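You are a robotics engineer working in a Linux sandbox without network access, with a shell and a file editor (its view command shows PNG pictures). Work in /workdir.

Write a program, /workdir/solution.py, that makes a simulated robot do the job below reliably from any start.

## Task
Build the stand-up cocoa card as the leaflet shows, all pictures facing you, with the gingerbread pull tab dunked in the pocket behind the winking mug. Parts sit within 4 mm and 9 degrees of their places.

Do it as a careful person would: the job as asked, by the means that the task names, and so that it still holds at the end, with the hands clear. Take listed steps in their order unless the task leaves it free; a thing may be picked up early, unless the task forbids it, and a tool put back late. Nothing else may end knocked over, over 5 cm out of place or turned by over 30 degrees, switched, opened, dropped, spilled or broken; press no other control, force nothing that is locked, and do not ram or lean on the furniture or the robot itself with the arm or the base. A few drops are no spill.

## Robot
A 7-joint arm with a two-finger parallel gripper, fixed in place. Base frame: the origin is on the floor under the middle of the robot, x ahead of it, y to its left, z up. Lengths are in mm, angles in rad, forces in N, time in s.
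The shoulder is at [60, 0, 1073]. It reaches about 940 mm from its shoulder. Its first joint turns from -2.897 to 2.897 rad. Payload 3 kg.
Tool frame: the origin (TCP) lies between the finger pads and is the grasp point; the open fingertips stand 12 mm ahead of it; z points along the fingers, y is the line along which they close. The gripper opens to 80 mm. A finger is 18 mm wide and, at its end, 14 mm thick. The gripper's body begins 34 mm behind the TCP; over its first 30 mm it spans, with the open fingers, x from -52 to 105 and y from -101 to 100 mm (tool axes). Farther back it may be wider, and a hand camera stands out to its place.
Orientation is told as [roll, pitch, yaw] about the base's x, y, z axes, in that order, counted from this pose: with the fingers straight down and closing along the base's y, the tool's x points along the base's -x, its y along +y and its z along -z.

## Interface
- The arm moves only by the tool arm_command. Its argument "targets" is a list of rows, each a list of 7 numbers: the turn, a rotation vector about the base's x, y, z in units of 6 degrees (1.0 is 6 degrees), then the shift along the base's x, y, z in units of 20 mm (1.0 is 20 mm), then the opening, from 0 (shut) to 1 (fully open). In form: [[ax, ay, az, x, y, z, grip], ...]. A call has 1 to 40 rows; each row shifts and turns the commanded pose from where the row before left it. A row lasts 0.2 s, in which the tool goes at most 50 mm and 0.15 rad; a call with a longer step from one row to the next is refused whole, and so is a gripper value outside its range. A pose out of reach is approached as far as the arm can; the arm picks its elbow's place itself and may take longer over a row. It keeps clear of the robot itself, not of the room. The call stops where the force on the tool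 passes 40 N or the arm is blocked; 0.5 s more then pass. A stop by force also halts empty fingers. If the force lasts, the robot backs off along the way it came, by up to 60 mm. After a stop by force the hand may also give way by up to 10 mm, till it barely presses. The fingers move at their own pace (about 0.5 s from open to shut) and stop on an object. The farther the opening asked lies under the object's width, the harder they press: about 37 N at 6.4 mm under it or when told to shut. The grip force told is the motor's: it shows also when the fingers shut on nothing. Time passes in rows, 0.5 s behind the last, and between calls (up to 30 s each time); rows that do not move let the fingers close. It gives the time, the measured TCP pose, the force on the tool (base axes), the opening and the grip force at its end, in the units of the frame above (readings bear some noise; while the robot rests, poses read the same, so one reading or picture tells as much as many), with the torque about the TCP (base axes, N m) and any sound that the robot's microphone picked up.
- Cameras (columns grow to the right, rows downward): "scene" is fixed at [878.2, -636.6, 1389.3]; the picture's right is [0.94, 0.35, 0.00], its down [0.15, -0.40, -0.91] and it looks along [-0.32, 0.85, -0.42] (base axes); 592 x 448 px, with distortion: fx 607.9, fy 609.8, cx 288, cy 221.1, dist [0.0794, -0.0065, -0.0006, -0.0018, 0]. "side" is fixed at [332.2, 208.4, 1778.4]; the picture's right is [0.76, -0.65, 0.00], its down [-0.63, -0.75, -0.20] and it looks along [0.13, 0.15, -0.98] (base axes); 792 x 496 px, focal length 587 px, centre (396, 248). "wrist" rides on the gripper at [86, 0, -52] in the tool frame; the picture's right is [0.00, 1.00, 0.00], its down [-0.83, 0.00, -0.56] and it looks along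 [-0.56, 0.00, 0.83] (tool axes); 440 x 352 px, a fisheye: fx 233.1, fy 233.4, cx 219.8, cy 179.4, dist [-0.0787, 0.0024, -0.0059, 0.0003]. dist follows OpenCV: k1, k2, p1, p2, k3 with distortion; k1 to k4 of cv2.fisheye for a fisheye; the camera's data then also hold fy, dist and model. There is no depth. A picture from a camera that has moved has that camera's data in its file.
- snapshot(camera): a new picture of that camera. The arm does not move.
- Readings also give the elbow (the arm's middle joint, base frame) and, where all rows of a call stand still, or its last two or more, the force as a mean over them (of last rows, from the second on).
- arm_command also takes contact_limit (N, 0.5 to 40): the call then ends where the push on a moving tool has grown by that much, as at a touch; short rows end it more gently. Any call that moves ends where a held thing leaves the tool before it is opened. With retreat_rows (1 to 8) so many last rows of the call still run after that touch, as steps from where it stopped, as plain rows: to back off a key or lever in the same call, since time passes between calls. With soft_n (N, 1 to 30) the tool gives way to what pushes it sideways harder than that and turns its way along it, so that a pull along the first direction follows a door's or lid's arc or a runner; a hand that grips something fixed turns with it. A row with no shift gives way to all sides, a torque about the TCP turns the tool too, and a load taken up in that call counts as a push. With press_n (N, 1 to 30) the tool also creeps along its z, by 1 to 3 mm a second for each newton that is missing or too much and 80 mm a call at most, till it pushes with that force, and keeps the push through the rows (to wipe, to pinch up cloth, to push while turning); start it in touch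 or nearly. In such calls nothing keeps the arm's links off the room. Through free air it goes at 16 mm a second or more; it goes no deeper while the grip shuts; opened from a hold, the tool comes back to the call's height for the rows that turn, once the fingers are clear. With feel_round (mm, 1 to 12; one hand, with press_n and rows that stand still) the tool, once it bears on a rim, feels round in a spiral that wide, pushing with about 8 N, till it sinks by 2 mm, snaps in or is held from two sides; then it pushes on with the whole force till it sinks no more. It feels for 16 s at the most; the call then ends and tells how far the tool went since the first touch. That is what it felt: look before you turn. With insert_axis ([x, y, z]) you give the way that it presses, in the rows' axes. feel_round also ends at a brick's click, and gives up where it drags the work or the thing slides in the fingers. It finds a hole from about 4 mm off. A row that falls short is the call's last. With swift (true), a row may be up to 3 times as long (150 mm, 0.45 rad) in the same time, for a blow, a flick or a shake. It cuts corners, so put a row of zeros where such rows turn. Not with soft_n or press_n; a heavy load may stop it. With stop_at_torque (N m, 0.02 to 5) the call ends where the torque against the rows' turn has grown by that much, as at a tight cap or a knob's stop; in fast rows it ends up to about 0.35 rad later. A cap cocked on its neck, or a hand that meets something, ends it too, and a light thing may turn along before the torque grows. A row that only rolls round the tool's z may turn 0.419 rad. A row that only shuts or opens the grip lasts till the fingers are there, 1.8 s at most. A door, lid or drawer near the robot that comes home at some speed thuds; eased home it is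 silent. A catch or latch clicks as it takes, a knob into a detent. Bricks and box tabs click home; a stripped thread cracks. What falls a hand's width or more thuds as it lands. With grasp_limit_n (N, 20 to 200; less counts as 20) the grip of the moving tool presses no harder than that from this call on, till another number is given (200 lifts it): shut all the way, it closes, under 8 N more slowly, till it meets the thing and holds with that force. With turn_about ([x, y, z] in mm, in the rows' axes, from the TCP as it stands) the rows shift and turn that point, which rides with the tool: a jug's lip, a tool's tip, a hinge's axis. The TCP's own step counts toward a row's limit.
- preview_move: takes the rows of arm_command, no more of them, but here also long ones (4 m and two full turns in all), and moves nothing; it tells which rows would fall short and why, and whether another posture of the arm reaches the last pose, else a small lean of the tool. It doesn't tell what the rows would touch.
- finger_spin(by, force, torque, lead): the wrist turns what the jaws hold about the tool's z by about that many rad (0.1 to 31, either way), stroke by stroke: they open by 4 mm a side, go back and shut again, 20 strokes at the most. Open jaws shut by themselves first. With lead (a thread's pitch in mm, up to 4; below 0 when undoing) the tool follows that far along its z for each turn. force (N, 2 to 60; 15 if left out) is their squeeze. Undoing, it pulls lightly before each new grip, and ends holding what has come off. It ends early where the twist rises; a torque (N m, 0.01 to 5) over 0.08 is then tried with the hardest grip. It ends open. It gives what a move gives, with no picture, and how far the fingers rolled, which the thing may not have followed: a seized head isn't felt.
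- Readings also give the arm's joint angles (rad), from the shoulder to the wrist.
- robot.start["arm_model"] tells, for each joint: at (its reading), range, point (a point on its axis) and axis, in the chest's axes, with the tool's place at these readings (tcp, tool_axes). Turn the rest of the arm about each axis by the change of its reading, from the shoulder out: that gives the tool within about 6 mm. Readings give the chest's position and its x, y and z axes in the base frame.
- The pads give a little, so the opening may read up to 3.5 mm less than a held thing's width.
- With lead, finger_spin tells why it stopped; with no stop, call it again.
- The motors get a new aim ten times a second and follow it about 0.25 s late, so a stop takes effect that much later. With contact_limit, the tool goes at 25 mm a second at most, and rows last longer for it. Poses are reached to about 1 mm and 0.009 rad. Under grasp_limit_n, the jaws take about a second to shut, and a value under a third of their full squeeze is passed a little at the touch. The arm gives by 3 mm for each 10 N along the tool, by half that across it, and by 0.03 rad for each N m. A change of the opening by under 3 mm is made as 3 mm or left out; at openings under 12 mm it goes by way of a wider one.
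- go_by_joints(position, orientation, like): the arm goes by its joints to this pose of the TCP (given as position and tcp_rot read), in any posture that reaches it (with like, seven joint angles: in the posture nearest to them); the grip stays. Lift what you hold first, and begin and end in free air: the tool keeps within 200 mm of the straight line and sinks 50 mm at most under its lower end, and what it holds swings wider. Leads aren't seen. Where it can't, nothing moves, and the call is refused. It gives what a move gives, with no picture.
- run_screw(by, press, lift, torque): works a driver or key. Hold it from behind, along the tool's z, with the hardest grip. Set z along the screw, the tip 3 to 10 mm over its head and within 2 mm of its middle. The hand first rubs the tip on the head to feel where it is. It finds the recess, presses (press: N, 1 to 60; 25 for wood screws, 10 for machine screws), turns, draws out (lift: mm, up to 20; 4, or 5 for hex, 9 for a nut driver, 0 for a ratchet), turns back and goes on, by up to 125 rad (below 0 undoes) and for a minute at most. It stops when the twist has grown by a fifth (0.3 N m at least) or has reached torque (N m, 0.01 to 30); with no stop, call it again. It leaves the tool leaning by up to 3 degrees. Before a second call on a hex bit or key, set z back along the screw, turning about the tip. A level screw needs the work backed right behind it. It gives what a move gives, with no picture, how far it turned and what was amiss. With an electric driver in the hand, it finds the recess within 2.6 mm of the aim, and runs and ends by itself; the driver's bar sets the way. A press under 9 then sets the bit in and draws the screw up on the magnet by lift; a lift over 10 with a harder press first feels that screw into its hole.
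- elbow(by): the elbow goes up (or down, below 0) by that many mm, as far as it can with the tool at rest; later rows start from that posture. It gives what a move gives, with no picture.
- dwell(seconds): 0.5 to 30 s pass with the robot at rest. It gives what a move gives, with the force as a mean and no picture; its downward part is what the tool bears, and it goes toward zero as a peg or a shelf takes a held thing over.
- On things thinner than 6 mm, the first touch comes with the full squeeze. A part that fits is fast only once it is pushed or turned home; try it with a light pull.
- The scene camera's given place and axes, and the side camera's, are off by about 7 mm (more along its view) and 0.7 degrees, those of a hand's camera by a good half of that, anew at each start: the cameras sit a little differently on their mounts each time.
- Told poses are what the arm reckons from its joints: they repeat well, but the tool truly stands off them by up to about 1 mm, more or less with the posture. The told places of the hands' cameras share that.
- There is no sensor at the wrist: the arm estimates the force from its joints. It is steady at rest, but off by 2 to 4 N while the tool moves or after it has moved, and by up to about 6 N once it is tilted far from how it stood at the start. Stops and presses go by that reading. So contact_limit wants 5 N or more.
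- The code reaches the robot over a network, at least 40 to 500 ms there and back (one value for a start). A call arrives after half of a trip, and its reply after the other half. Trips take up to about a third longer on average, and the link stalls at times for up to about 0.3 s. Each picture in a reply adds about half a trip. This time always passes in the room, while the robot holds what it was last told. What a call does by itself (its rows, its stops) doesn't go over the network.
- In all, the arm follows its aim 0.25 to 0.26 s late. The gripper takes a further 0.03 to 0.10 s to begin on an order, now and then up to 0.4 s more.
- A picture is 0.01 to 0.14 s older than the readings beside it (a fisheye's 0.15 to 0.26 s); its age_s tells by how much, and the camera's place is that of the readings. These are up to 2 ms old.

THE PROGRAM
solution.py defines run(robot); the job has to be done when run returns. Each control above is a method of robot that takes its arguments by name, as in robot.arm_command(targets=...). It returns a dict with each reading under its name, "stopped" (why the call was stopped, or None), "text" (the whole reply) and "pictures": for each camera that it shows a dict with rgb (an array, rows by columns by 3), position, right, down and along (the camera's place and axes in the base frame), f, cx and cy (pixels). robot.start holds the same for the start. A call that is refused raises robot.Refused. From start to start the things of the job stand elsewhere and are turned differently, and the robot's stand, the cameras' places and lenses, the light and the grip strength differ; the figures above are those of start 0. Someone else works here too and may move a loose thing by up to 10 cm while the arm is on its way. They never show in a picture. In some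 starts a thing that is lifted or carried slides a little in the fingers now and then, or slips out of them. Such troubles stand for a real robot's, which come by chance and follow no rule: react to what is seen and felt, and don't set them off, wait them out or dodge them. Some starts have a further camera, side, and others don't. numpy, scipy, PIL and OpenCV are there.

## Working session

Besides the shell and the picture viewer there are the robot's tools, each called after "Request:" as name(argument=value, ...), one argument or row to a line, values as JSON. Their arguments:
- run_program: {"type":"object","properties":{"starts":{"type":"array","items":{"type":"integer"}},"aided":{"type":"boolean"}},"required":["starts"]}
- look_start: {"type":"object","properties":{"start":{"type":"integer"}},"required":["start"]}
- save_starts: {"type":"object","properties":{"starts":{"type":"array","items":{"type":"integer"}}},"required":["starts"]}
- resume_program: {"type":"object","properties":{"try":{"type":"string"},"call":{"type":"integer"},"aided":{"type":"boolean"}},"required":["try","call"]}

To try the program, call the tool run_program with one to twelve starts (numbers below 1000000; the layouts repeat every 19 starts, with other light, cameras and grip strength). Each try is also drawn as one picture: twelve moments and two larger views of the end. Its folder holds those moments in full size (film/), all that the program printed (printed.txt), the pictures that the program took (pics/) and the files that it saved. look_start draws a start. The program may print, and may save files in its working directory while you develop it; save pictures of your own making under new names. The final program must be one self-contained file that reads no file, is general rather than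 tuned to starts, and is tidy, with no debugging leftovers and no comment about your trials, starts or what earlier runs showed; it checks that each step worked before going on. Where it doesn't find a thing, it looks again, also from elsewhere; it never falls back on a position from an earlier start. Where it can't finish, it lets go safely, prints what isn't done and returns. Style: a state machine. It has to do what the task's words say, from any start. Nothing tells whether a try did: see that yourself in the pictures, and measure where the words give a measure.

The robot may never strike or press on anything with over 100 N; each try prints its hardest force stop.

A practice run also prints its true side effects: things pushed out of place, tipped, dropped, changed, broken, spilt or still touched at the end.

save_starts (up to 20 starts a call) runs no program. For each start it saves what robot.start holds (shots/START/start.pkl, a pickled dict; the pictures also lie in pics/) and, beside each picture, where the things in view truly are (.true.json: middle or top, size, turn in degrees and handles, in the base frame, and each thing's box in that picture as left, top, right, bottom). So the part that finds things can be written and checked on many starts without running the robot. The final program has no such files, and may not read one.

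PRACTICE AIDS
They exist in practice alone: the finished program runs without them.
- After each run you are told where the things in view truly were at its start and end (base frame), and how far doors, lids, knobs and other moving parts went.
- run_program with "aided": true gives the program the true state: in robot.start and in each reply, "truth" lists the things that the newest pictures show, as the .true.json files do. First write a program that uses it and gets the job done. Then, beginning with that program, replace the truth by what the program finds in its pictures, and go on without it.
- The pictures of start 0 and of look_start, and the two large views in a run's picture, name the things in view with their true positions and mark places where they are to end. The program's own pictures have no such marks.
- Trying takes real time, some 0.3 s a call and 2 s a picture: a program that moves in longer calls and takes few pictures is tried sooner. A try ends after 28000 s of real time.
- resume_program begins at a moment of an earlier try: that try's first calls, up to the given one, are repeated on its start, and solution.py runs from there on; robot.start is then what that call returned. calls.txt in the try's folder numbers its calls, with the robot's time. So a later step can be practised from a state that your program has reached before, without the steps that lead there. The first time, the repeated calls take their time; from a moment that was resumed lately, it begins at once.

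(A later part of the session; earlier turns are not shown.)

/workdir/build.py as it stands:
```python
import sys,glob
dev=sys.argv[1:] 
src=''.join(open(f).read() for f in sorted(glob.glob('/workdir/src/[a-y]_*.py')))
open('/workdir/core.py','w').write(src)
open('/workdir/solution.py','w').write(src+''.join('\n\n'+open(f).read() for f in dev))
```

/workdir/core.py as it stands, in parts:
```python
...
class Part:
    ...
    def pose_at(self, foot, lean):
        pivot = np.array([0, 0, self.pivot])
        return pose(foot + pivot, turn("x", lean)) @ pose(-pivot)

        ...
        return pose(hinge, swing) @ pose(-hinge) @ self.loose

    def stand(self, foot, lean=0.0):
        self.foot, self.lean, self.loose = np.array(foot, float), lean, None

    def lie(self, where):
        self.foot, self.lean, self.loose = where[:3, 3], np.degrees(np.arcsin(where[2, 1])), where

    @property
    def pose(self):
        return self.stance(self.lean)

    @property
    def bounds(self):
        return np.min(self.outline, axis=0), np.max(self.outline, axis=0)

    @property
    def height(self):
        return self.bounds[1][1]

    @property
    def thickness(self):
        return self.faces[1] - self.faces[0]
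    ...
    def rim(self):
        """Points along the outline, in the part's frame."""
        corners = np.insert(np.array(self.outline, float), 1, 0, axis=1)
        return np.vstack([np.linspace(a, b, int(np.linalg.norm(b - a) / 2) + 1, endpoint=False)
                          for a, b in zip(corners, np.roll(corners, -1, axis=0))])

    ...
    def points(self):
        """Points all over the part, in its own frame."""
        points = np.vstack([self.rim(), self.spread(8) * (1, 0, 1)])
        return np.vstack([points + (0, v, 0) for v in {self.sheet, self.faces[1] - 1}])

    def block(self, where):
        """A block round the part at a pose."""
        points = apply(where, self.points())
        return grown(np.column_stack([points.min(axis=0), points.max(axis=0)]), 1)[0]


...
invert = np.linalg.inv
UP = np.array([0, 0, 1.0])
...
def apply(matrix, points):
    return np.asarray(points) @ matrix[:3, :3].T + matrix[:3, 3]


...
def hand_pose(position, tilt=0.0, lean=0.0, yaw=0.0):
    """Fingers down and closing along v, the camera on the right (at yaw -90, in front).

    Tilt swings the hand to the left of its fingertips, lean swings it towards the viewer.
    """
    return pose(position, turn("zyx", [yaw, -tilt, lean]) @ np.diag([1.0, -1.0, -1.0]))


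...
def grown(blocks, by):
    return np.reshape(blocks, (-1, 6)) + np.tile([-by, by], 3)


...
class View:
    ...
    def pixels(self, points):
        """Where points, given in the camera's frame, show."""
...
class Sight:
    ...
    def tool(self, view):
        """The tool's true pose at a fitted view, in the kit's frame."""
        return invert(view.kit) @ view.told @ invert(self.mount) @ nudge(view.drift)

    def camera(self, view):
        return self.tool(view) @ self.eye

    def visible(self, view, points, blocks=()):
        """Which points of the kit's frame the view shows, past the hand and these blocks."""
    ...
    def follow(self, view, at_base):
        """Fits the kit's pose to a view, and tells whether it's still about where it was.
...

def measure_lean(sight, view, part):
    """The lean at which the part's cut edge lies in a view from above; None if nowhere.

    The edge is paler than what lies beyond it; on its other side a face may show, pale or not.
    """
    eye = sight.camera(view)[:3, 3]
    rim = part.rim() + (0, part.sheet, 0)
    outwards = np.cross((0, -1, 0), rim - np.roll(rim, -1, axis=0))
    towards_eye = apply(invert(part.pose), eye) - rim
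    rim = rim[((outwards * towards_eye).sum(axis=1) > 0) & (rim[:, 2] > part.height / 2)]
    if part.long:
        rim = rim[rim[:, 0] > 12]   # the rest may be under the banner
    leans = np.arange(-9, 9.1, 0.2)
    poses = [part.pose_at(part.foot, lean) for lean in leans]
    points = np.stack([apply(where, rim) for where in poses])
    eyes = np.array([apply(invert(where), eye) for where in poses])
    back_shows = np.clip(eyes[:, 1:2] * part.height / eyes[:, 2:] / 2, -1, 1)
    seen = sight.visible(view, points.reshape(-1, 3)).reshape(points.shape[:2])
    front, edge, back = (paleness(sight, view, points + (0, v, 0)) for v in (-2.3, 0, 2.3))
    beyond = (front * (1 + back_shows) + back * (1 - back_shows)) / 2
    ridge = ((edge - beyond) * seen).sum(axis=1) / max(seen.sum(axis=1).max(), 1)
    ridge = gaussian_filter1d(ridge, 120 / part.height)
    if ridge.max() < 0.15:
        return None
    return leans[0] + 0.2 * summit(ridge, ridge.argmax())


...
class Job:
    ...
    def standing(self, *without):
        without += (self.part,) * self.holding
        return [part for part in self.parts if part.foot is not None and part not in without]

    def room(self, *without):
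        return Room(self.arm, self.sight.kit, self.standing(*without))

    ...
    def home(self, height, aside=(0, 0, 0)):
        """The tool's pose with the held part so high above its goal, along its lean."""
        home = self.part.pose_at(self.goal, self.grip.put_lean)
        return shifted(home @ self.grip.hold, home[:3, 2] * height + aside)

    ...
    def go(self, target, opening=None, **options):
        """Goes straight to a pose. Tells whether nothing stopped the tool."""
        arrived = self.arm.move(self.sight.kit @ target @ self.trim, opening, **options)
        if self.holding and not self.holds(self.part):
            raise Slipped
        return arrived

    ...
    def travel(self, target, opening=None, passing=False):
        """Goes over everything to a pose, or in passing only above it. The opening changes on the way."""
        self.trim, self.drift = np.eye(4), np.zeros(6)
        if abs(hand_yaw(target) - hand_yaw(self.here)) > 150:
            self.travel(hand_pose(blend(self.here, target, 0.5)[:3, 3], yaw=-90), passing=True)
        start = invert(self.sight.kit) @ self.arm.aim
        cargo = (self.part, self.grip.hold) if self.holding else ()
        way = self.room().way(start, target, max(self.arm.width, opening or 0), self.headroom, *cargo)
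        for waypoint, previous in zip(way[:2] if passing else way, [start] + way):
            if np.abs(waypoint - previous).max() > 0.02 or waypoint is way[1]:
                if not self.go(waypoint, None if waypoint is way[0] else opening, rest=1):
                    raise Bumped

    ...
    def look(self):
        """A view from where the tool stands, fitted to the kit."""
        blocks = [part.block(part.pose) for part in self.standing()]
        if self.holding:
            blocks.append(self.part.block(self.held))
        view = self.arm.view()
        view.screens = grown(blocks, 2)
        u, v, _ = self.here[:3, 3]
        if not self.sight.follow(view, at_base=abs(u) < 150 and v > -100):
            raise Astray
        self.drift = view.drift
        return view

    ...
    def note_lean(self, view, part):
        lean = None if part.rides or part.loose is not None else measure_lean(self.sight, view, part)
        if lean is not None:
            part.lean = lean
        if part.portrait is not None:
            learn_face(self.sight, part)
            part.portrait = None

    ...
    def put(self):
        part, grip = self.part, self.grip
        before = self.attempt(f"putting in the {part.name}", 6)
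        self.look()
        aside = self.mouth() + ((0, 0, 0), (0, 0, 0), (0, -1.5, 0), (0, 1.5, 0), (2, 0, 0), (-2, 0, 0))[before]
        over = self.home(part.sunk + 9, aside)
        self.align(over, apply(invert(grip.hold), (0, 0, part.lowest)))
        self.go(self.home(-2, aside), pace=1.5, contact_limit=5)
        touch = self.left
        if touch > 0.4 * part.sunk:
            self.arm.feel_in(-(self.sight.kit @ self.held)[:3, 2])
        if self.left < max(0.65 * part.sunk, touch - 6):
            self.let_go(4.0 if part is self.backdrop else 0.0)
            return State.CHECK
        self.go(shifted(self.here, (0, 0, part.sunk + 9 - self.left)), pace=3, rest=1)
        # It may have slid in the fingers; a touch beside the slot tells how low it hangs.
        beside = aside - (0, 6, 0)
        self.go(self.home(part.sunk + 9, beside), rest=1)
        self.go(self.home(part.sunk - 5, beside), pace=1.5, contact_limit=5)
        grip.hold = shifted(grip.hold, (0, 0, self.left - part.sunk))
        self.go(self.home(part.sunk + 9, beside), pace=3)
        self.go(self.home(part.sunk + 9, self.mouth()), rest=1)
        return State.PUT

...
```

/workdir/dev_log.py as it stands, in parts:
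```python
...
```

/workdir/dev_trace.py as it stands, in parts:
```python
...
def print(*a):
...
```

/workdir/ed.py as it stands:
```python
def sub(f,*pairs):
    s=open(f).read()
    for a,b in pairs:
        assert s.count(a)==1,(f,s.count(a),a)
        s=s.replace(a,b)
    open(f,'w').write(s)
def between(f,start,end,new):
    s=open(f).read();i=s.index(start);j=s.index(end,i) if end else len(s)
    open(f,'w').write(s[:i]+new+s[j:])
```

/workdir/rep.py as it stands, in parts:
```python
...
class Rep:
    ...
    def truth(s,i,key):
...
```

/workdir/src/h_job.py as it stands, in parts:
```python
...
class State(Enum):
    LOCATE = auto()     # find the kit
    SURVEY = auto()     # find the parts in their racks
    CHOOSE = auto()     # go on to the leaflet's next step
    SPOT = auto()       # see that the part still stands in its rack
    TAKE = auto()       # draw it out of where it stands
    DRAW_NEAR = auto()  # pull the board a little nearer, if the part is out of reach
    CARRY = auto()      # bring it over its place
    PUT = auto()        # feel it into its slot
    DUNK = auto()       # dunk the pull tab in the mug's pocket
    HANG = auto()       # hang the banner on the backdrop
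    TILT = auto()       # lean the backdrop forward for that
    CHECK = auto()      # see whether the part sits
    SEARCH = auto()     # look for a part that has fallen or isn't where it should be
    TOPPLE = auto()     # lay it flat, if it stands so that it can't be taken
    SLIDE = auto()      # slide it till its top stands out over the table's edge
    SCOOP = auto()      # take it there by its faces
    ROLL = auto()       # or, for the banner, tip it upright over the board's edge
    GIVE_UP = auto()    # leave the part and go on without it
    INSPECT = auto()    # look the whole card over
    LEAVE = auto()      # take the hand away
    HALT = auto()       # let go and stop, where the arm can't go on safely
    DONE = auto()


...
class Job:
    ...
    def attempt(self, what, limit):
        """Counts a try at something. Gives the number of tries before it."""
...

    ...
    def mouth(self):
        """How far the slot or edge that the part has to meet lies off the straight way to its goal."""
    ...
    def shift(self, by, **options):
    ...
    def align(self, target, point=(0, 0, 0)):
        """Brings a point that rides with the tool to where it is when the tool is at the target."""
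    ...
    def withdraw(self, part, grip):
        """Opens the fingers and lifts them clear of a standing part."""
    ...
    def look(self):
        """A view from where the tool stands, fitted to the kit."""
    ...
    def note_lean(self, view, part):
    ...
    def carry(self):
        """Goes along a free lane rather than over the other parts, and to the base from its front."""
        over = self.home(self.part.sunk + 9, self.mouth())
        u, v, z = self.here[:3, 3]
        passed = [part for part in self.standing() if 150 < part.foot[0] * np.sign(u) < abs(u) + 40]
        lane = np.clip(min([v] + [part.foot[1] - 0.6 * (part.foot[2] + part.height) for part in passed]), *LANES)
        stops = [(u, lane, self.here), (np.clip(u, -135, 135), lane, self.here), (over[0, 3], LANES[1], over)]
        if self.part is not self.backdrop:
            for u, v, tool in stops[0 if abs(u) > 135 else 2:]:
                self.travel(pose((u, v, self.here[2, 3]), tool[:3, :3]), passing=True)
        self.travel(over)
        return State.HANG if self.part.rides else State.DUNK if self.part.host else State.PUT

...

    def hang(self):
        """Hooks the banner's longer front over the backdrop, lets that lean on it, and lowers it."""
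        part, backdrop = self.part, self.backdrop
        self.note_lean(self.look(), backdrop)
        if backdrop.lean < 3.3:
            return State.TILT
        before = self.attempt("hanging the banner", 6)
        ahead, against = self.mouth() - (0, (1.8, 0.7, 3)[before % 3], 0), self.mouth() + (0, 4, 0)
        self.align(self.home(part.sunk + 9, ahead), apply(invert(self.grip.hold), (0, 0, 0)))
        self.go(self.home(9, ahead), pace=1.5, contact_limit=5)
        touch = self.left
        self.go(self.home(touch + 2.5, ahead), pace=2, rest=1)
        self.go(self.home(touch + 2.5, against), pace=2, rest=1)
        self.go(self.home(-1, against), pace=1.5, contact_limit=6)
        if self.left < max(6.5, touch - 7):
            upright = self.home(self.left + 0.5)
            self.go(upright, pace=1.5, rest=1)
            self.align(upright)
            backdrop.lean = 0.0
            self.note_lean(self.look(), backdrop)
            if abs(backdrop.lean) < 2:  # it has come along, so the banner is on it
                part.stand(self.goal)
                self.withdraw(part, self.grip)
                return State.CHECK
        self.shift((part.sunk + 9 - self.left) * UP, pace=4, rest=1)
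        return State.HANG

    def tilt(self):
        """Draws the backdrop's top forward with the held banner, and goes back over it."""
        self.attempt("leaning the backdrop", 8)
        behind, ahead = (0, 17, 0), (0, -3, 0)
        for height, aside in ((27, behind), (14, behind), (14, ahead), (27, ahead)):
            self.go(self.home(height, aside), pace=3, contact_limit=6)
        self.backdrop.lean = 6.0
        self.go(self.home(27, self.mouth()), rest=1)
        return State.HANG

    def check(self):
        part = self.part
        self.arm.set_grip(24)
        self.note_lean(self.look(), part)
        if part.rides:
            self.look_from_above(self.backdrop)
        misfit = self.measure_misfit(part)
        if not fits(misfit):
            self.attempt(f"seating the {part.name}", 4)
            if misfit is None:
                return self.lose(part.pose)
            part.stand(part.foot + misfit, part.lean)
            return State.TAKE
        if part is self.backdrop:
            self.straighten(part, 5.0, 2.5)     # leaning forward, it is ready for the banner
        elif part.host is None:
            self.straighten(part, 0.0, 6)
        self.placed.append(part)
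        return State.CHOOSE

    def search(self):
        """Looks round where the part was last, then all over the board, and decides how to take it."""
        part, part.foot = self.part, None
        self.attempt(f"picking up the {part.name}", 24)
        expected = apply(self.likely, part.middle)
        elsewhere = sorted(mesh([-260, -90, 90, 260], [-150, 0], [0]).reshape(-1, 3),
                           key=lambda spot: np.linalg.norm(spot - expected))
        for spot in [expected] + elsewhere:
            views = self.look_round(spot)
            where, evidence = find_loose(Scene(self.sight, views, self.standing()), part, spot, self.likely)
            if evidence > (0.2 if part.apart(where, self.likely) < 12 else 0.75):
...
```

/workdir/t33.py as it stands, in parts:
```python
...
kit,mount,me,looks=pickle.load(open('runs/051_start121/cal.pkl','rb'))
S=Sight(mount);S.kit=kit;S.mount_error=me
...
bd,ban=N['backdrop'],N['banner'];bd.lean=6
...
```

```bash
cd /workdir && python3 - <<'E'
from ed import *
sub('src/e_parts.py',
('def measure_lean(sight, view, part):\n    """The lean at which the part\'s cut edge lies in a view from above; None if nowhere.\n',
 'def measure_lean(sight, view, part, held):\n    """The lean at which the part\'s cut edge shows from above, past the blocks held; None if nowhere.\n'),
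('    if part.long:\n        rim = rim[rim[:, 0] > 12]','    if part.long and not held:\n        rim = rim[rim[:, 0] > 12]'),
('    seen = sight.visible(view, points.reshape(-1, 3)).reshape(points.shape[:2])\n    front, edge, back','    seen = sight.visible(view, points.reshape(-1, 3), grown(held, 1.5)).reshape(points.shape[:2])\n    front, edge, back'))
sub('src/h_job.py',
('''        blocks = [part.block(part.pose) for part in self.standing()]
        if self.holding:
            blocks.append(self.part.block(self.held))
        view = self.arm.view()
        view.screens = grown(blocks, 2)
''','''        view = self.arm.view()
        view.screens = grown([part.block(part.pose) for part in self.standing()] + self.cargo, 2)
'''),
('''    @property
    def waiting(self):''','''    @property
    def cargo(self):
        """The blocks round what is in the fingers."""
        return [self.part.block(self.held)] if self.holding else []

    @property
    def waiting(self):'''),
('''        cargo = (self.part, self.grip.hold) if self.holding else ()
        way = self.room().way(start, target, max(self.arm.width, opening or 0), self.headroom, *cargo)
''','''        load = (self.part, self.grip.hold) if self.holding else ()
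        way = self.room().way(start, target, max(self.arm.width, opening or 0), self.headroom, *load)
'''),
('measure_lean(self.sight, view, part)','measure_lean(self.sight, view, part, self.cargo)'),
('''        touch = self.left
        self.go(self.home(touch + 2.5, ahead), pace=2, rest=1)
''','''        touch = max(self.left, 12.3)
        self.go(self.home(touch + 2.5, ahead), pace=2, rest=1)
'''))
E
python3 build.py; sed -n 1,128p src/c_geom.py | grep -n -A14 "def grown\|def hidden"; cat > t34.py <<'E'
from t33 import *
import core,glob
from rep import Rep
def ridge(S,v,part,held):
    got=[];g=core.gaussian_filter1d
    def f(*a,**k): r=g(*a,**k);got.append(r);return r
    core.gaussian_filter1d=f;l=measure_lean(S,v,part,held);core.gaussian_filter1d=g
    return l and round(l,1),got[-1]
hold=hand_pose((-50,0,18.5),6)
for n,w,lean in ((1007,24,4),(1016,20,6),(1030,6.4,6),(1037,6.4,6),(1043,6.4,6),(1051,6.4,6),(1060,6.4,6),(1067,6.4,0)):
    v=view(n,w);bd.lean=lean;blocks=[p.block(p.pose) for p in parts if p.foot is not None]
    here=invert(S.kit)@v.told@invert(mount)
    if w<7:
        h=hand_pose((-50,0,18.5),np.degrees(np.arctan2(here[2,0],here[0,0])));blocks.append(ban.block(here@invert(h)))
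    v.screens=grown(blocks,2)
    ok=S.follow(v,abs(here[0,3])<150 and here[1,3]>-100)
    if w<7: print(n,*ridge(S,v,bd,[ban.block(S.tool(v)@invert(h))])[:1],ridge(S,v,bd,[ban.block(S.tool(v)@invert(h))])[1][::5],np.round(ban.block(S.tool(v)@invert(h))))
for d in sorted(glob.glob('runs/04[4678]_*')+glob.glob('runs/051_*')):
    try: R=Rep(d)
    except Exception: continue
    for i,l in R.looks.items():
        if l[4]=='banner' and l[5] is not False:
            v=R.view(i);T=R.S.tool(v)
            if abs(T[0,3])>130: continue
            t=R.truth(i,'backdrop');a,r=ridge(R.S,v,bd,[ban.block(T@invert(l[5]))])
            tv=t and (apply(invert(v.kit),t[0]['centre'])[1]-43)
            print(d[5:],i,'hold %.0f z %.0f'%(l[5][0,3],T[2,3]),'lean',a,'%.2f'%r.max(),'true',t and (t[0]['tilt'],round(-np.degrees(tv/45.7),1)))
E
python3 t34.py
```

```text
79:def grown(blocks, by):
80-    return np.reshape(blocks, (-1, 6)) + np.tile([-by, by], 3)
81-
82-
83:def hidden(points, eye, blocks):
84-    """Which points have one of the blocks between them and the eye."""
85-    way = eye - points
86-    way[np.abs(way) < 1e-9] = 1e-9
87-    near = (blocks[None, :, 0::2] - points[:, None]) / way[:, None]
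88-    far = (blocks[None, :, 1::2] - points[:, None]) / way[:, None]
89-    enters, leaves = np.minimum(near, far).max(axis=2), np.maximum(near, far).min(axis=2)
90-    return ((enters < leaves) & (leaves > 0.002) & (enters < 1)).any(axis=1)
91-
92-
93-def gap(points, blocks):
94-    """The least distance from the points to the blocks; below zero where one lies inside."""
95-    if not len(points):
96-        return np.inf
97-    beyond = np.maximum(blocks[None, :, 0::2] - points[:, None],
1030 None [-0.    0.02  0.07 -0.08 -0.02  0.   -0.   -0.    0.09  0.03  0.    0.    0.    0.    0.    0.    0.    0.    0.  ] [-108.    4.   30.   37.  143.  165.]
1037 -6.1 [-0.    0.01  0.2   0.5  -0.03 -1.26 -0.59  0.05  0.04  0.    0.    0.    0.    0.    0.    0.    0.    0.    0.01] [-109.    3.   31.   39.  142.  164.]
1043 None [ 0.    0.    0.08 -0.02 -0.05 -0.01 -0.    0.    0.05  0.04  0.    0.    0.    0.    0.    0.    0.    0.    0.  ] [-110.    2.   30.   37.  141.  163.]
1051 None [ 0.    0.    0.03  0.04 -0.07 -0.01 -0.   -0.    0.01  0.08 -0.1  -0.01  0.    0.    0.    0.    0.    0.    0.  ] [-108.    4.   28.   35.  141.  164.]
1060 -6.0 [-0.    0.01  0.16  0.55 -0.02 -1.22 -0.63  0.04  0.05  0.1   0.06  0.    0.    0.    0.    0.    0.    0.    0.  ] [-108.    4.   29.   36.  143.  165.]
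1067 6.9 [ 0.02  0.04 -0.04 -0.09  0.04  0.1   0.02  0.    0.    0.    0.    0.    0.   -0.26 -0.63  0.09  0.47  0.14 -0.  ] [-107.    5.   39.   47.  114.  137.]
044_start16 419 hold 0 z 167 lean 6.0 0.68 true (6, np.float64(4.6))
046_start101 451 hold 0 z 162 lean 6.0 0.51 true (6, np.float64(3.9))
046_start102 438 hold 0 z 159 lean 5.8 0.51 true (6, np.float64(6.2))
046_start104 676 hold 0 z 163 lean 5.8 0.63 true (6, np.float64(6.2))
046_start104 764 hold -0 z 162 lean 0.4 0.64 true (0, np.float64(1.1))
047_start104 92 hold -50 z 162 lean None 0.12 true (6, np.float64(6.5))
047_start104 99 hold -50 z 160 lean -5.9 0.65 true (6, np.float64(-3.6))
047_start104 105 hold -50 z 160 lean None 0.09 true (6, np.float64(6.5))
047_start104 112 hold -50 z 136 lean None 0.10 true (1, np.float64(1.7))
047_start104 135 hold -0 z 162 lean 5.9 0.60 true (6, np.float64(6.7))
047_start104 143 hold -0 z 139 lean -0.7 0.60 true (1, np.float64(0.5))
047_start104 182 hold -0 z 161 lean -5.7 0.26 true (6, np.float64(-3.6))
047_start104 188 hold -0 z 161 lean 4.5 0.56 true (4, np.float64(5.2))
047_start104 196 hold -0 z 162 lean 0.4 0.60 true (0, np.float64(1.8))
047_start104 202 hold -0 z 161 lean 5.9 0.62 true (6, np.float64(6.7))
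047_start104 210 hold -0 z 134 lean -0.1 0.57 true (1, np.float64(1.6))
047_start3 114 hold -48 z 164 lean 1.7 0.36 true (6, np.float64(5.1))
047_start3 126 hold -48 z 137 lean 5.8 0.15 true (0, np.float64(-0.2))
047_start3 149 hold -0 z 162 lean 0.5 0.52 true (0, np.float64(-0.3))
047_start3 155 hold -0 z 162 lean 6.1 0.52 true (6, np.float64(5.0))
047_start3 163 hold -0 z 162 lean -0.5 0.39 true (0, np.float64(0.1))
047_start3 169 hold -0 z 161 lean 6.1 0.52 true (6, np.float64(5.3))
047_start3 178 hold -0 z 139 lean 0.6 0.55 true (0, np.float64(0.1))
047_start3 217 hold -0 z 161 lean -3.5 0.28 true (4, np.float64(-4.0))
047_start3 223 hold -0 z 161 lean 6.1 0.53 true (6, np.float64(5.1))
047_start3 230 hold -0 z 161 lean 6.2 0.61 true (6, np.float64(4.8))
047_start3 238 hold -0 z 160 lean 6.2 0.59 true (6, np.float64(5.2))
048_start110 438 hold -44 z 161 lean None 0.08 true (6, np.float64(6.6))
048_start110 447 hold -44 z 134 lean None 0.07 true (0, np.float64(0.1))
048_start111 457 hold -1 z 163 lean 5.9 0.54 true (6, np.float64(5.1))
048_start111 464 hold -1 z 136 lean 0.4 0.63 true (0, np.float64(-0.3))
048_start112 447 hold -44 z 162 lean None 0.09 true (6, np.float64(7.4))
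048_start112 454 hold -44 z 134 lean 8.7 0.40 true (1, np.float64(0.1))
048_start113 588 hold 0 z 163 lean 6.0 0.66 true (6, np.float64(6.9))
048_start113 595 hold 0 z 136 lean 8.6 0.43 true (1, np.float64(-1.0))
048_start114 761 hold -1 z 163 lean 5.9 0.59 true (6, np.float64(5.3))
048_start114 770 hold -1 z 135 lean 0.3 0.44 true (0, np.float64(-0.2))
048_start115 440 hold -44 z 161 lean None 0.08 true (6, np.float64(5.9))
048_start115 449 hold -44 z 134 lean 8.6 0.44 true (1, np.float64(0.4))
048_start116 697 hold 1 z 161 lean 5.9 0.54 true (6, np.float64(3.3))
048_start116 706 hold 1 z 136 lean 1.3 0.59 true (1, np.float64(-0.3))
048_start117 508 hold -44 z 163 lean None 0.08 true (6, np.float64(6.8))
048_start117 516 hold -44 z 135 lean None 0.08 true (1, np.float64(1.7))
048_start118 444 hold -0 z 161 lean 6.0 0.69 true (5, np.float64(4.9))
048_start118 451 hold -0 z 133 lean 0.6 0.49 true (0, np.float64(-0.5))
048_start119 442 hold -0 z 161 lean 5.9 0.55 true (6, np.float64(6.6))
048_start119 450 hold -0 z 136 lean -0.4 0.57 true (1, np.float64(0.1))
051_start121 480 hold -0 z 162 lean 5.7 0.64 true (5, np.float64(5.9))
051_start121 491 hold -0 z 135 lean 0.0 0.32 true (1, np.float64(0.4))
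```

```bash
cd /workdir && cat > t35.py <<'E'
from t33 import *
from rep import Rep
T=[]
for d,i,lean in (('047_start3',114,1.7),('047_start3',126,5.8),('048_start112',454,8.7)):
    R=Rep('runs/'+d);v=R.view(i);l=R.looks[i];im=cv2.resize(v.rgb[...,::-1].astype(np.uint8),None,fx=2,fy=2,interpolation=cv2.INTER_CUBIC)
    H=R.S.tool(v)@invert(l[5]);rim=apply(bd.pose_at(bd.foot,lean),bd.rim());rim=rim[rim[:,2]>90]
    seen=R.S.visible(v,rim,grown([ban.block(H)],1.5))
    for p in v.pixels(apply(invert(R.S.camera(v)),rim[seen])): cv2.circle(im,tuple((2*p+.5).astype(int)),1,(0,255,255),-1)
    T.append(im[:,220:660])
cv2.imwrite('m.png',np.hstack(T))
E
python3 t35.py
```

```text
(no output)
```

View /workdir/m.png

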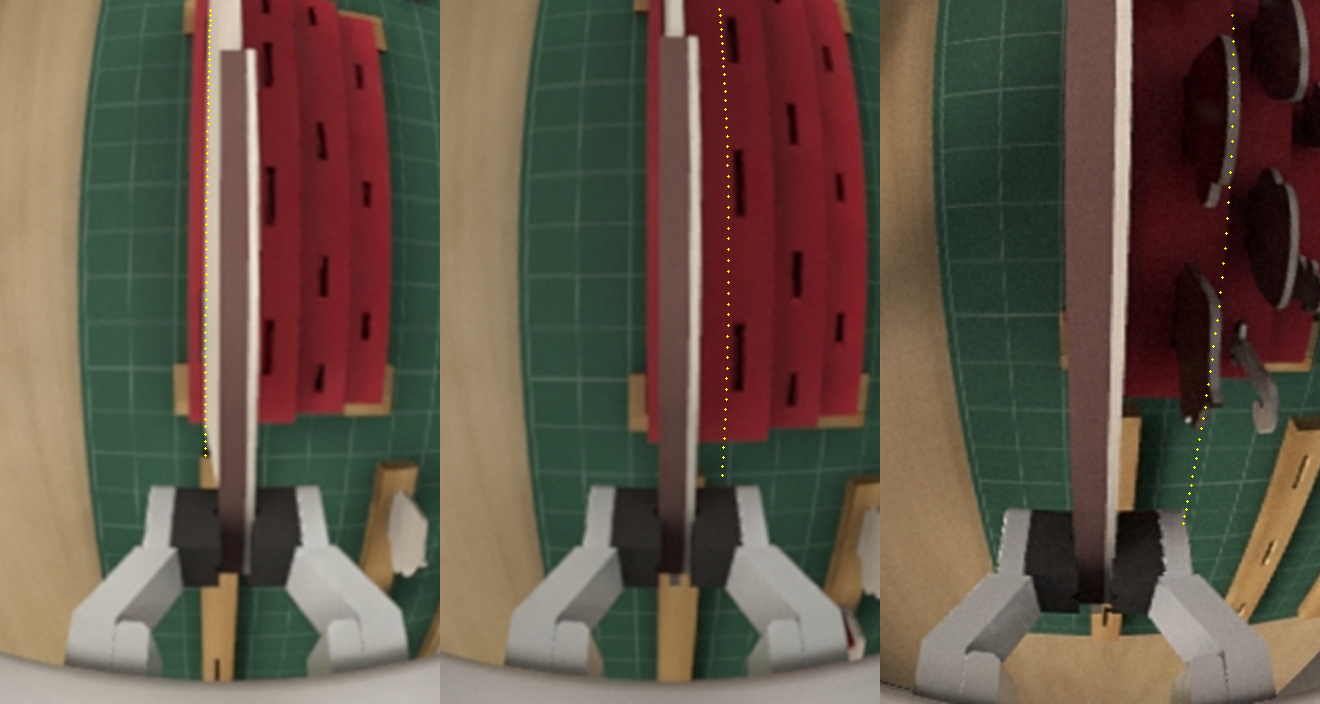

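```bash
cd /workdir && python3 - <<'E'
from ed import *
between('src/h_job.py','    def hang(self):','    def check(self):','''    def tilt(self):
        """Looks from ahead whether the backdrop leans forward. If not, draws it so with the held banner."""
        self.go(self.home(27, (0, -25, 0)), rest=1)
        self.note_lean(self.look(), self.backdrop)
        if self.backdrop.lean > 3.3:
            return State.HANG
        self.attempt("leaning the backdrop", 8)
        behind, ahead = (0, 17, 0), (0, -3, 0)
        for height, aside in ((27, behind), (14, behind), (14, ahead), (27, ahead)):
            self.go(self.home(height, aside), pace=3, contact_limit=6)
        self.backdrop.lean = 6.0
        return State.TILT

    def hang(self):
        """Hooks the banner's longer front over the backdrop, lets that lean on it, and lowers it."""
        part = self.part
        before = self.attempt("hanging the banner", 6)
        self.go(self.home(part.sunk + 9, self.mouth()), rest=1)
        self.look()
        ahead, against = self.mouth() - (0, (1.8, 0.7, 3)[before % 3], 0), self.mouth() + (0, 4, 0)
        self.align(self.home(part.sunk + 9, ahead), apply(invert(self.grip.hold), (0, 0, 0)))
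        self.go(self.home(9, ahead), pace=1.5, contact_limit=5)
        touch = max(self.left, 12.3)    # there its shorter back meets the backdrop's top
        self.go(self.home(touch + 2.5, ahead), pace=2, rest=1)
        self.go(self.home(touch + 2.5, against), pace=2, rest=1)
        self.go(self.home(-1, against), pace=1.5, contact_limit=6)
        if self.left < max(6.5, touch - 9.5):
            upright = self.home(self.left + 0.5)
            self.go(upright, pace=1.5, rest=1)
            self.align(upright)
            if not self.shift(-7 * UP, pace=1, contact_limit=7):    # the backdrop bears it
                self.go(upright, rest=1)
                self.backdrop.lean = 0.0
                part.stand(self.goal)
                self.withdraw(part, self.grip)
                return State.CHECK
        self.shift((part.sunk + 9 - self.left) * UP, pace=4, rest=1)
        return State.TILT

''')
sub('src/h_job.py',
('return State.HANG if self.part.rides else','return State.TILT if self.part.rides else'),
('''    HANG = auto()       # hang the banner on the backdrop
    TILT = auto()       # lean the backdrop forward for that
''','''    TILT = auto()       # see that the backdrop leans forward
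    HANG = auto()       # hang the banner on it
'''))
E
for f in dev_cfg.py dev_reh.py dev_ban.py dev_drop.py; do echo "--- $f"; cat $f; done
```

```text
--- dev_cfg.py
SEED=1;NDROP=3;SKIP=["banner"];SHARE=lambda r,j:r.uniform(0.03,0.95)
--- dev_reh.py
def _reh():
    ONLY=["backdrop","banner"]
    Job.waiting=property(lambda s:[p for p in s.parts if p.name in ONLY and p not in s.placed and p.name not in s.undone])
    mm=Job.measure_misfit
    def m(s,p):
        r=mm(s,p)
        if p.rides and LOG.__dict__.setdefault('n',0)<2:
            LOG.n+=1
            if LOG.n==2:
                s.steady(s.backdrop,-5.0);s.look_from_above(s.backdrop);mm(s,p)
            print('FORCED RETAKE',r)
            return np.array([0,0,3.5 if LOG.n==1 else -3.1])
        return r
    Job.measure_misfit=m
_reh()
--- dev_ban.py
import random
def _drops():
    Job.waiting=property(lambda s:[p for p in s.parts if p.name in ONLY and p not in s.placed and p.name not in s.undone])
    carry=Job.carry;room=Job.room
    def c(self):
        if 'rng' not in LOG.__dict__:
            LOG.rng=random.Random(int(sum(LOG.start['position'])*10)+SEED);LOG.n=0
        if self.part.name!=ONLY[-1] or LOG.n>=NDROP: return carry(self)
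        LOG.n+=1;self.tries.clear()
        if LOG.n>1: self.travel(pose((250,-114,60))@self.grip.hold)
        over=self.home(self.part.sunk+9,self.mouth());h=self.here
        v=min(h[1,3],-114)
        legs=[abs(h[1,3]-v),abs(h[0,3]-over[0,3])]
        LOG.left=LOG.rng.uniform(*SPAN)*sum(legs)
        move=self.arm.move
        def m(target,opening=None,**kw):
            a=self.arm.aim;d=np.linalg.norm((target-a)[:2,3])
            if d<LOG.left: LOG.left-=d;return move(target,opening,**kw)
            n=int(d/35)+1;row=((target-a)[:3,3]/20/n).tolist();j=int(round(LOG.left/d*n));w=(self.part.thickness+8)/80
            self.arm.reading=LOG.arm_command(targets=[[0,0,0]+row+[0.]]*max(j-1,0)+[[0,0,0]+row+[w]]*min(2,n-max(j-1,0)))
            self.arm.aim=self.arm.pose;self.arm.opening=w*80;self.arm.set_grip(w*80+4);raise Slipped
        self.arm.move=m
        try: return carry(self)
        finally: del self.arm.move
    Job.carry=c
_drops()
--- dev_drop.py
import random
def _drops():
    carry=Job.carry
    def c(self):
        if 'rng' not in LOG.__dict__:
            LOG.rng=random.Random(int(sum(LOG.start['position'])*10)+SEED);LOG.pick=set(PICK(LOG.rng))
        k=self.parts.index(self.part)
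        if k not in LOG.pick: return carry(self)
        LOG.pick.discard(k)
        over=self.home(self.part.sunk+9,self.mouth());h=self.here
        v=min(h[1,3],-114)
        legs=[abs(h[1,3]-v),abs(h[0,3]-over[0,3]),abs(over[1,3]+114)] if self.part is not self.backdrop else [260]
        LOG.left=LOG.rng.uniform(0.02,0.98)*sum(legs)
        if LOG.rng.random()<ONBASE: LOG.left=sum(legs)-LOG.rng.uniform(0.02,0.5)*legs[-1]
        move=self.arm.move
        def m(target,opening=None,**kw):
            a=self.arm.aim;d=np.linalg.norm((target-a)[:2,3])
            if d<LOG.left: LOG.left-=d;return move(target,opening,**kw)
            n=int(d/35)+1;row=((target-a)[:3,3]/20/n).tolist();j=int(round(LOG.left/d*n));w=(self.part.thickness+8)/80
            self.arm.reading=LOG.arm_command(targets=[[0,0,0]+row+[0.]]*max(j-1,0)+[[0,0,0]+row+[w]]*min(2,n-max(j-1,0)))
            self.arm.aim=self.arm.pose;self.arm.opening=w*80;self.arm.set_grip(w*80+4);raise Slipped
        self.arm.move=m
        try: return carry(self)
        finally: del self.arm.move
    Job.carry=c
    choose=Job.choose
    def ch(self):
        if 'pick' in LOG.__dict__ and not LOG.pick and EARLY: return State.LEAVE
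        return choose(self)
    Job.choose=ch
_drops()
```

```bash
cd /workdir && cat > dev_hang.py <<'E'
def _hang():
    ONLY=["backdrop","banner"]
    Job.waiting=property(lambda s:[p for p in s.parts if p.name in ONLY and p not in s.placed and p.name not in s.undone])
    mouth=Job.mouth;hang=Job.hang
    def h(s):
        k=s.tries['hanging the banner'];off=SAB[k] if k<len(SAB) else 0
        Job.mouth=lambda j:mouth(j)+(0,off,0)
        print('HANG sabotage',off)
        try: return hang(s)
        finally: Job.mouth=mouth
    Job.hang=h
_hang()
E
echo 'SAB=[-10,6,9]' > dev_cfg.py; python3 build.py dev_trace.py dev_log.py dev_cfg.py dev_hang.py
```

```text
(no output)
```

Request:
run_program(
  starts=[104,3,111],
  aided=true,
)

```text
start 104: the program ran to its end; ended at 250 s after 159 calls; force stops 0; side effects: none; picture: runs/052_start104/film.png
truly, at the start (base frame, mm): gingerbread man cutout middle [658.0, 205.0, 764.0], turned -45.0 degrees; tree biscuit cutout middle [630.0, 324.0, 767.0], turned -45.0 degrees; gingerbread girl cutout middle [583.0, 279.0, 766.0], turned -45.0 degrees; candy cane cutout middle [737.0, 218.0, 773.0], turned -45.0 degrees; snowflake cup cutout middle [311.0, 552.0, 770.0], turned -45.0 degrees; marshmallow cup cutout middle [219.0, 644.0, 770.0], turned -45.0 degrees; candy cane cutout middle [618.0, 244.0, 773.0], turned -45.0 degrees; cream topped mug cutout middle [376.0, 600.0, 777.0], turned -45.0 degrees; dotted mug cutout middle [270.0, 706.0, 773.0], turned -45.0 degrees; winking mug cutout middle [327.0, 655.0, 773.0], turned -45.0 degrees; speech bubble cutout middle [704.0, 251.0, 784.0], turned -45.0 degrees; gingerbread pull tab middle [665.0, 287.0, 784.0], turned -45.0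 degrees; snowflake backdrop middle [397.0, 723.0, 795.0], turned -45.0 degrees; folded greeting banner middle [739.0, 343.0, 773.0], turned -45.0 degrees
truly, at the end (base frame, mm): gingerbread man cutout middle [658.0, 205.0, 764.0], turned -45.0 degrees; tree biscuit cutout middle [630.0, 324.0, 767.0], turned -45.0 degrees; gingerbread girl cutout middle [583.0, 279.0, 766.0], turned -45.0 degrees; candy cane cutout middle [737.0, 218.0, 773.0], turned -45.0 degrees; snowflake cup cutout middle [311.0, 552.0, 770.0], turned -45.0 degrees; marshmallow cup cutout middle [219.0, 644.0, 770.0], turned -45.0 degrees; candy cane cutout middle [618.0, 244.0, 773.0], turned -45.0 degrees; cream topped mug cutout middle [376.0, 600.0, 777.0], turned -45.0 degrees; dotted mug cutout middle [270.0, 706.0, 773.0], turned -45.0 degrees; winking mug cutout middle [327.0, 655.0, 773.0], turned -45.0 degrees; speech bubble cutout middle [704.0, 251.0, 784.0], turned -45.0 degrees; gingerbread pull tab middle [664.0, 286.0, 784.0], turned -45.0 degrees; snowflake backdrop middle [590.0, 547.0, 824.0], turned -45.0 degrees; folded greeting banner middle [554.0, 584.0, 867.0], turned -45.0 degrees; green project board middle [530.0, 488.0, 755.0], turned -45.0 degrees; stepped card base middle [560.0, 517.0, 762.0], turned -45.0 degrees

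start 3: the program ran to its end; ended at 367 s after 217 calls; force stops 0; side effects: none; picture: runs/052_start3/film.png
truly, at the start (base frame, mm): gingerbread man cutout middle [834.0, 99.0, 764.0], turned -45.0 degrees; tree biscuit cutout middle [807.0, 218.0, 767.0], turned -45.0 degrees; gingerbread girl cutout middle [760.0, 173.0, 766.0], turned -45.0 degrees; candy cane cutout middle [914.0, 111.0, 773.0], turned -45.0 degrees; snowflake cup cutout middle [488.0, 446.0, 770.0], turned -45.0 degrees; marshmallow cup cutout middle [395.0, 538.0, 770.0], turned -45.0 degrees; candy cane cutout middle [795.0, 138.0, 773.0], turned -45.0 degrees; cream topped mug cutout middle [553.0, 494.0, 777.0], turned -45.0 degrees; dotted mug cutout middle [446.0, 600.0, 773.0], turned -45.0 degrees; winking mug cutout middle [504.0, 549.0, 773.0], turned -45.0 degrees; speech bubble cutout middle [880.0, 145.0, 784.0], turned -45.0 degrees; gingerbread pull tab middle [841.0, 181.0, 784.0], turned -45.0 degrees; snowflake backdrop middle [574.0, 617.0, 795.0], turned -45.0 degrees; folded greeting banner middle [916.0, 237.0, 773.0], turned -45.0 degrees
truly, at the end (base frame, mm): gingerbread man cutout middle [800.0, 71.0, 764.0], turned -49.0 degrees; tree biscuit cutout middle [780.0, 192.0, 767.0], turned -49.0 degrees; gingerbread girl cutout middle [730.0, 150.0, 766.0], turned -49.0 degrees; candy cane cutout middle [880.0, 79.0, 773.0], turned -49.0 degrees; snowflake cup cutout middle [475.0, 439.0, 770.0], turned -49.0 degrees; marshmallow cup cutout middle [389.0, 536.0, 770.0], turned -49.0 degrees; candy cane cutout middle [763.0, 113.0, 773.0], turned -49.0 degrees; cream topped mug cutout middle [543.0, 483.0, 777.0], turned -49.0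 degrees; dotted mug cutout middle [443.0, 595.0, 773.0], turned -49.0 degrees; winking mug cutout middle [497.0, 540.0, 773.0], turned -49.0 degrees; speech bubble cutout middle [848.0, 114.0, 784.0], turned -49.0 degrees; gingerbread pull tab middle [810.0, 152.0, 784.0], turned -49.0 degrees; snowflake backdrop middle [751.0, 417.0, 824.0], turned -48.0 degrees; folded greeting banner middle [889.0, 204.0, 773.0], turned -49.0 degrees; green project board middle [690.0, 361.0, 755.0], turned -49.0 degrees; stepped card base middle [720.0, 388.0, 762.0], turned -48.0 degrees
Not done: the banner (it fell and wasn't found).

start 111: the program ran to its end; ended at 240 s after 167 calls; force stops 0; side effects: none; picture: runs/052_start111/film.png
truly, at the start (base frame, mm): gingerbread man cutout middle [693.0, 170.0, 764.0], turned -45.0 degrees; tree biscuit cutout middle [666.0, 289.0, 767.0], turned -45.0 degrees; gingerbread girl cutout middle [619.0, 244.0, 766.0], turned -45.0 degrees; candy cane cutout middle [772.0, 182.0, 773.0], turned -45.0 degrees; snowflake cup cutout middle [346.0, 517.0, 770.0], turned -45.0 degrees; marshmallow cup cutout middle [254.0, 609.0, 770.0], turned -45.0 degrees; candy cane cutout middle [654.0, 209.0, 773.0], turned -45.0 degrees; cream topped mug cutout middle [411.0, 565.0, 777.0], turned -45.0 degrees; dotted mug cutout middle [305.0, 671.0, 773.0], turned -45.0 degrees; winking mug cutout middle [362.0, 619.0, 773.0], turned -45.0 degrees; speech bubble cutout middle [739.0, 216.0, 784.0], turned -45.0 degrees; gingerbread pull tab middle [700.0, 252.0, 784.0], turned -45.0 degrees; snowflake backdrop middle [433.0, 687.0, 795.0], turned -45.0 degrees; folded greeting banner middle [774.0, 308.0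, 773.0], turned -45.0 degrees; green project board middle [566.0, 453.0, 755.0], turned -45.0 degrees; stepped card base middle [594.0, 481.0, 762.0], turned -45.0 degrees
truly, at the end (base frame, mm): gingerbread man cutout middle [693.0, 170.0, 764.0], turned -45.0 degrees; tree biscuit cutout middle [666.0, 289.0, 767.0], turned -45.0 degrees; gingerbread girl cutout middle [619.0, 244.0, 766.0], turned -45.0 degrees; candy cane cutout middle [772.0, 182.0, 773.0], turned -45.0 degrees; snowflake cup cutout middle [346.0, 517.0, 770.0], turned -45.0 degrees; marshmallow cup cutout middle [254.0, 609.0, 770.0], turned -45.0 degrees; candy cane cutout middle [654.0, 209.0, 773.0], turned -45.0 degrees; cream topped mug cutout middle [411.0, 565.0, 777.0], turned -45.0 degrees; dotted mug cutout middle [305.0, 671.0, 773.0], turned -45.0 degrees; winking mug cutout middle [362.0, 619.0, 773.0], turned -45.0 degrees; speech bubble cutout middle [739.0, 216.0, 784.0], turned -45.0 degrees; gingerbread pull tab middle [699.0, 251.0, 784.0], turned -45.0 degrees; snowflake backdrop middle [623.0, 512.0, 824.0], turned -44.0 degrees; folded greeting banner middle [587.0, 548.0, 867.0], turned -45.0 degrees; green project board middle [566.0, 453.0, 755.0], turned -45.0 degrees; stepped card base middle [594.0, 481.0, 762.0], turned -45.0 degrees
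```

```bash
cd /workdir && for d in runs/052_*; do echo $d; awk '/TOOK banner/{f=1} f' $d/trace.txt | grep -e 'TOOK' -e push -e 'lean backdrop' -e HANG -e '!' -e 'END fol' -e 'END snowflake back' -e Trace -e Not | sed 's/  */ /g' | cut -c1-100 | tr '\n' '|' | sed 's/HANG sab/\nHANG sab/g'; echo; done
```

```text
runs/052_start104
TOOK banner [-49. 0. 19.7] tilt 12 0.0 0.0 w 6.2 30.3| lean backdrop 5.7|
HANG sabotage -10| push left 11.9 at [ -0.2 -20.3]| push left 12.7 STOP at [ -0.2 -14.8]| lean backdrop 5.7|
HANG sabotage 6| push left 11.8 STOP at [-0.3 -4. ]| push left 11.9 STOP at [0.9 0.5]| lean backdrop 5.6|
HANG sabotage 9| push left 12.4 STOP at [-0.2 -2.9]| push left 12.1 STOP at [0.1 3.9]| lean backdrop 5.6|
HANG sabotage 0| push left 8.7 at [ 0.4 -11.7]| push left 0.3 at [-0. -5.3]| push left 0.1 STOP at [0.2 0.9]| lean backdrop -0.3| lean backdrop 0.0|END snowflake backdr [-0. 42.4 83. ] 0.0 0 [ 32. 134.]|END folded greeting [-51.6 43.1 126. ] 0.0 0 [116. 136.]|
runs/052_start111
TOOK banner [-49.1 0. 18.8] tilt 12 0.0 0.0 w 6.3 28.1| lean backdrop 5.3|
HANG sabotage -10| push left 12.8 STOP at [ -0. -20.9]| push left 13.0 STOP at [ -1.2 -15.7]| lean backdrop 5.4|
HANG sabotage 6| push left 14.1 STOP at [-0.4 -3.3]| push left 14.1 STOP at [0.3 0.7]| lean backdrop 5.3|
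HANG sabotage 9| push left 13.7 STOP at [ 0.6 -3.6]| push left 13.2 STOP at [0.1 4.4]| lean backdrop 5.3|
HANG sabotage 0| push left 12.6 STOP at [ -0.7 -10.8]| push left -0.2 STOP at [ 0.3 -5.3]| push left -0.1 STOP at [0.4 1.1]| lean backdrop -0.1| lean backdrop -0.2|END snowflake backdr [-1.4 42.4 83. ] 1.0 0 [ 32. 134.]|END folded greeting [-52.3 42.4 126. ] 0.0 0 [116. 136.]|
runs/052_start3
```

```bash
cd /workdir && grep -v '^END' runs/052_start3/trace.txt | sed 's/  */ /g' | cut -c1-150 | sed -n '12,60p'
```

```text
 lean backdrop 4.3
 steady backdrop -5.0
[289.5, 184.4, 184.6, -200.2, -330.5, 340.0, 237.0, -185.1, -335.2, -258.6, 236.8, 289.3, -260.2, 249.9] [ -2.54 3.01 2.77 -12.81 -3.41 -7.03]
 #46 t73 [0.91] [-260.3 -39.7 146. ] stand true-est [-0.7 -1.4 -0.1] yaw 0 tilt 6
 spot backdrop 1.08
 #49 t80 [0.75] [-297.8 27.3 126. ] stand true-est [-1. 4.2 -0.3] yaw 0 tilt 6
 lean backdrop -5.8
TOOK backdrop [-39.3 0. 90.1] tilt 6 4.0 5.0 w 1.8 30.3
 #60 t97 [0.77 0.85] [-39.2 33.3 150.8] HELD true-est [-2.6 0.1 -4.2] yaw 0 tilt 6
 push left 16.0 STOP at [ 0.6 -0.5]
 feel left 1.8 it sank and bears again, or is held from two sides; 
 #68 t111 [0.79 0.78] [-39.6 37.6 160.8] stand true-est [ 0.5 -0.7 -0.2] yaw 0 tilt 6
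 lean backdrop 6.1
 #71 t116 [0.78 0.88] [ -0.2 23.4 157.8] stand true-est [-0.1 -0.8 -0.1] yaw 0 tilt 6
 face backdrop [0. 0.61] 0.87
 #74 t120 [0.83] [250. -36.2 126. ] stand true-est [-0.7 -0.6 -0.3] yaw 0 tilt 0
 spot banner -0.03
 #77 t124 [0.79] [ 181. -123.1 45.2] stand true-est [-0.7 -0.5 -0.3] yaw 0 tilt 0
STROKE push at [ 181. -124. 19.] by [ 0. -45. 0.] twist 0 yaw -90 lean 0 edge None
! #84 banner DRAW_NEAR -> LOCATE [ 181. -169. 38.]
! #95 banner LOCATE -> TAKE [-36. -75. 250.]
 #98 t172 [0.66 0.88] [201.8 4.1 65.8] stand true-est [-0.4 0.9 -0. ] yaw -4 tilt 0
 lean banner 0.0
! stopped #100 stopped in row 6: the force on the tool changed by as much as was asked; the commanded pos
! #101 banner TAKE -> SEARCH [199. 1. 62.]
 #104 t179 [0.88] [270. 3.8 130. ] 
 #106 t182 [0.82] [258.3 -13.7 129.3] 
 #108 t185 [0.84] [238. -14. 130.5] 
 #110 t188 [0.84] [227.2 5.1 130.5] 
FOUND #110 -0.16 [258. 2. 52.] up [ 0.01 -0.53 0.85] face [-0.01 -0.85 -0.53] [-11.7 3.5 -20.4] yaw -4 tilt 0
 #113 t195 [0.83] [238.6 -2. 94.1] 
 #115 t198 [0.75] [250. -19.9 94.7] 
 #117 t200 [0.73] [270.7 -18. 94.8] 
 #120 t204 [0.85] [278.9 0.1 100.3] 
FOUND #120 0.75 [245. 2. 47.] up [ 0.01 0.6 -0.8 ] face [0. 0.8 0.6] [ 3.9 3.8 -15.5] yaw -4 tilt 0
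 #124 t212 [0.78] [ 277.7 -152. 102.1] 
 #126 t215 [0.82] [ 268.5 -169.7 103.1] 
 #128 t218 [0.8] [ 247.6 -169.7 102. ] 
 #130 t221 [0.75] [ 239.3 -150.6 102.8] 
FOUND #130 -0.54 [238. -88. 69.] up [-0.92 -0.39 0.06] face [ 0.38 -0.91 -0.19] [ 9. 93. -36.6] yaw -4 tilt 0
 #133 t229 [0.82 0.75] [ 70.2 -2. 159. ] 
 #136 t233 [0.87 0.92] [ 80.8 -20.2 132.5] 
 #139 t237 [0.87 0.92] [101.6 -18.9 118.5] 
 #142 t241 [0.81 0.66] [111.7 -0.5 158.8] 
FOUND #142 -0.04 [ 49. -53. 20.] up [0.01 0.05 1. ] face [-0. -1. 0.05] [202. 57.8 12.4] yaw -4 tilt 0
 #145 t248 [0.87] [ 109.7 -150.8 89.9] 
 #147 t251 [0.87] [ 100.5 -170.5 89.9] 
 #149 t254 [0.88] [ 79.2 -169.3 89.9] 
 #151 t257 [0.87] [ 70.6 -149.1 90.2] 
```

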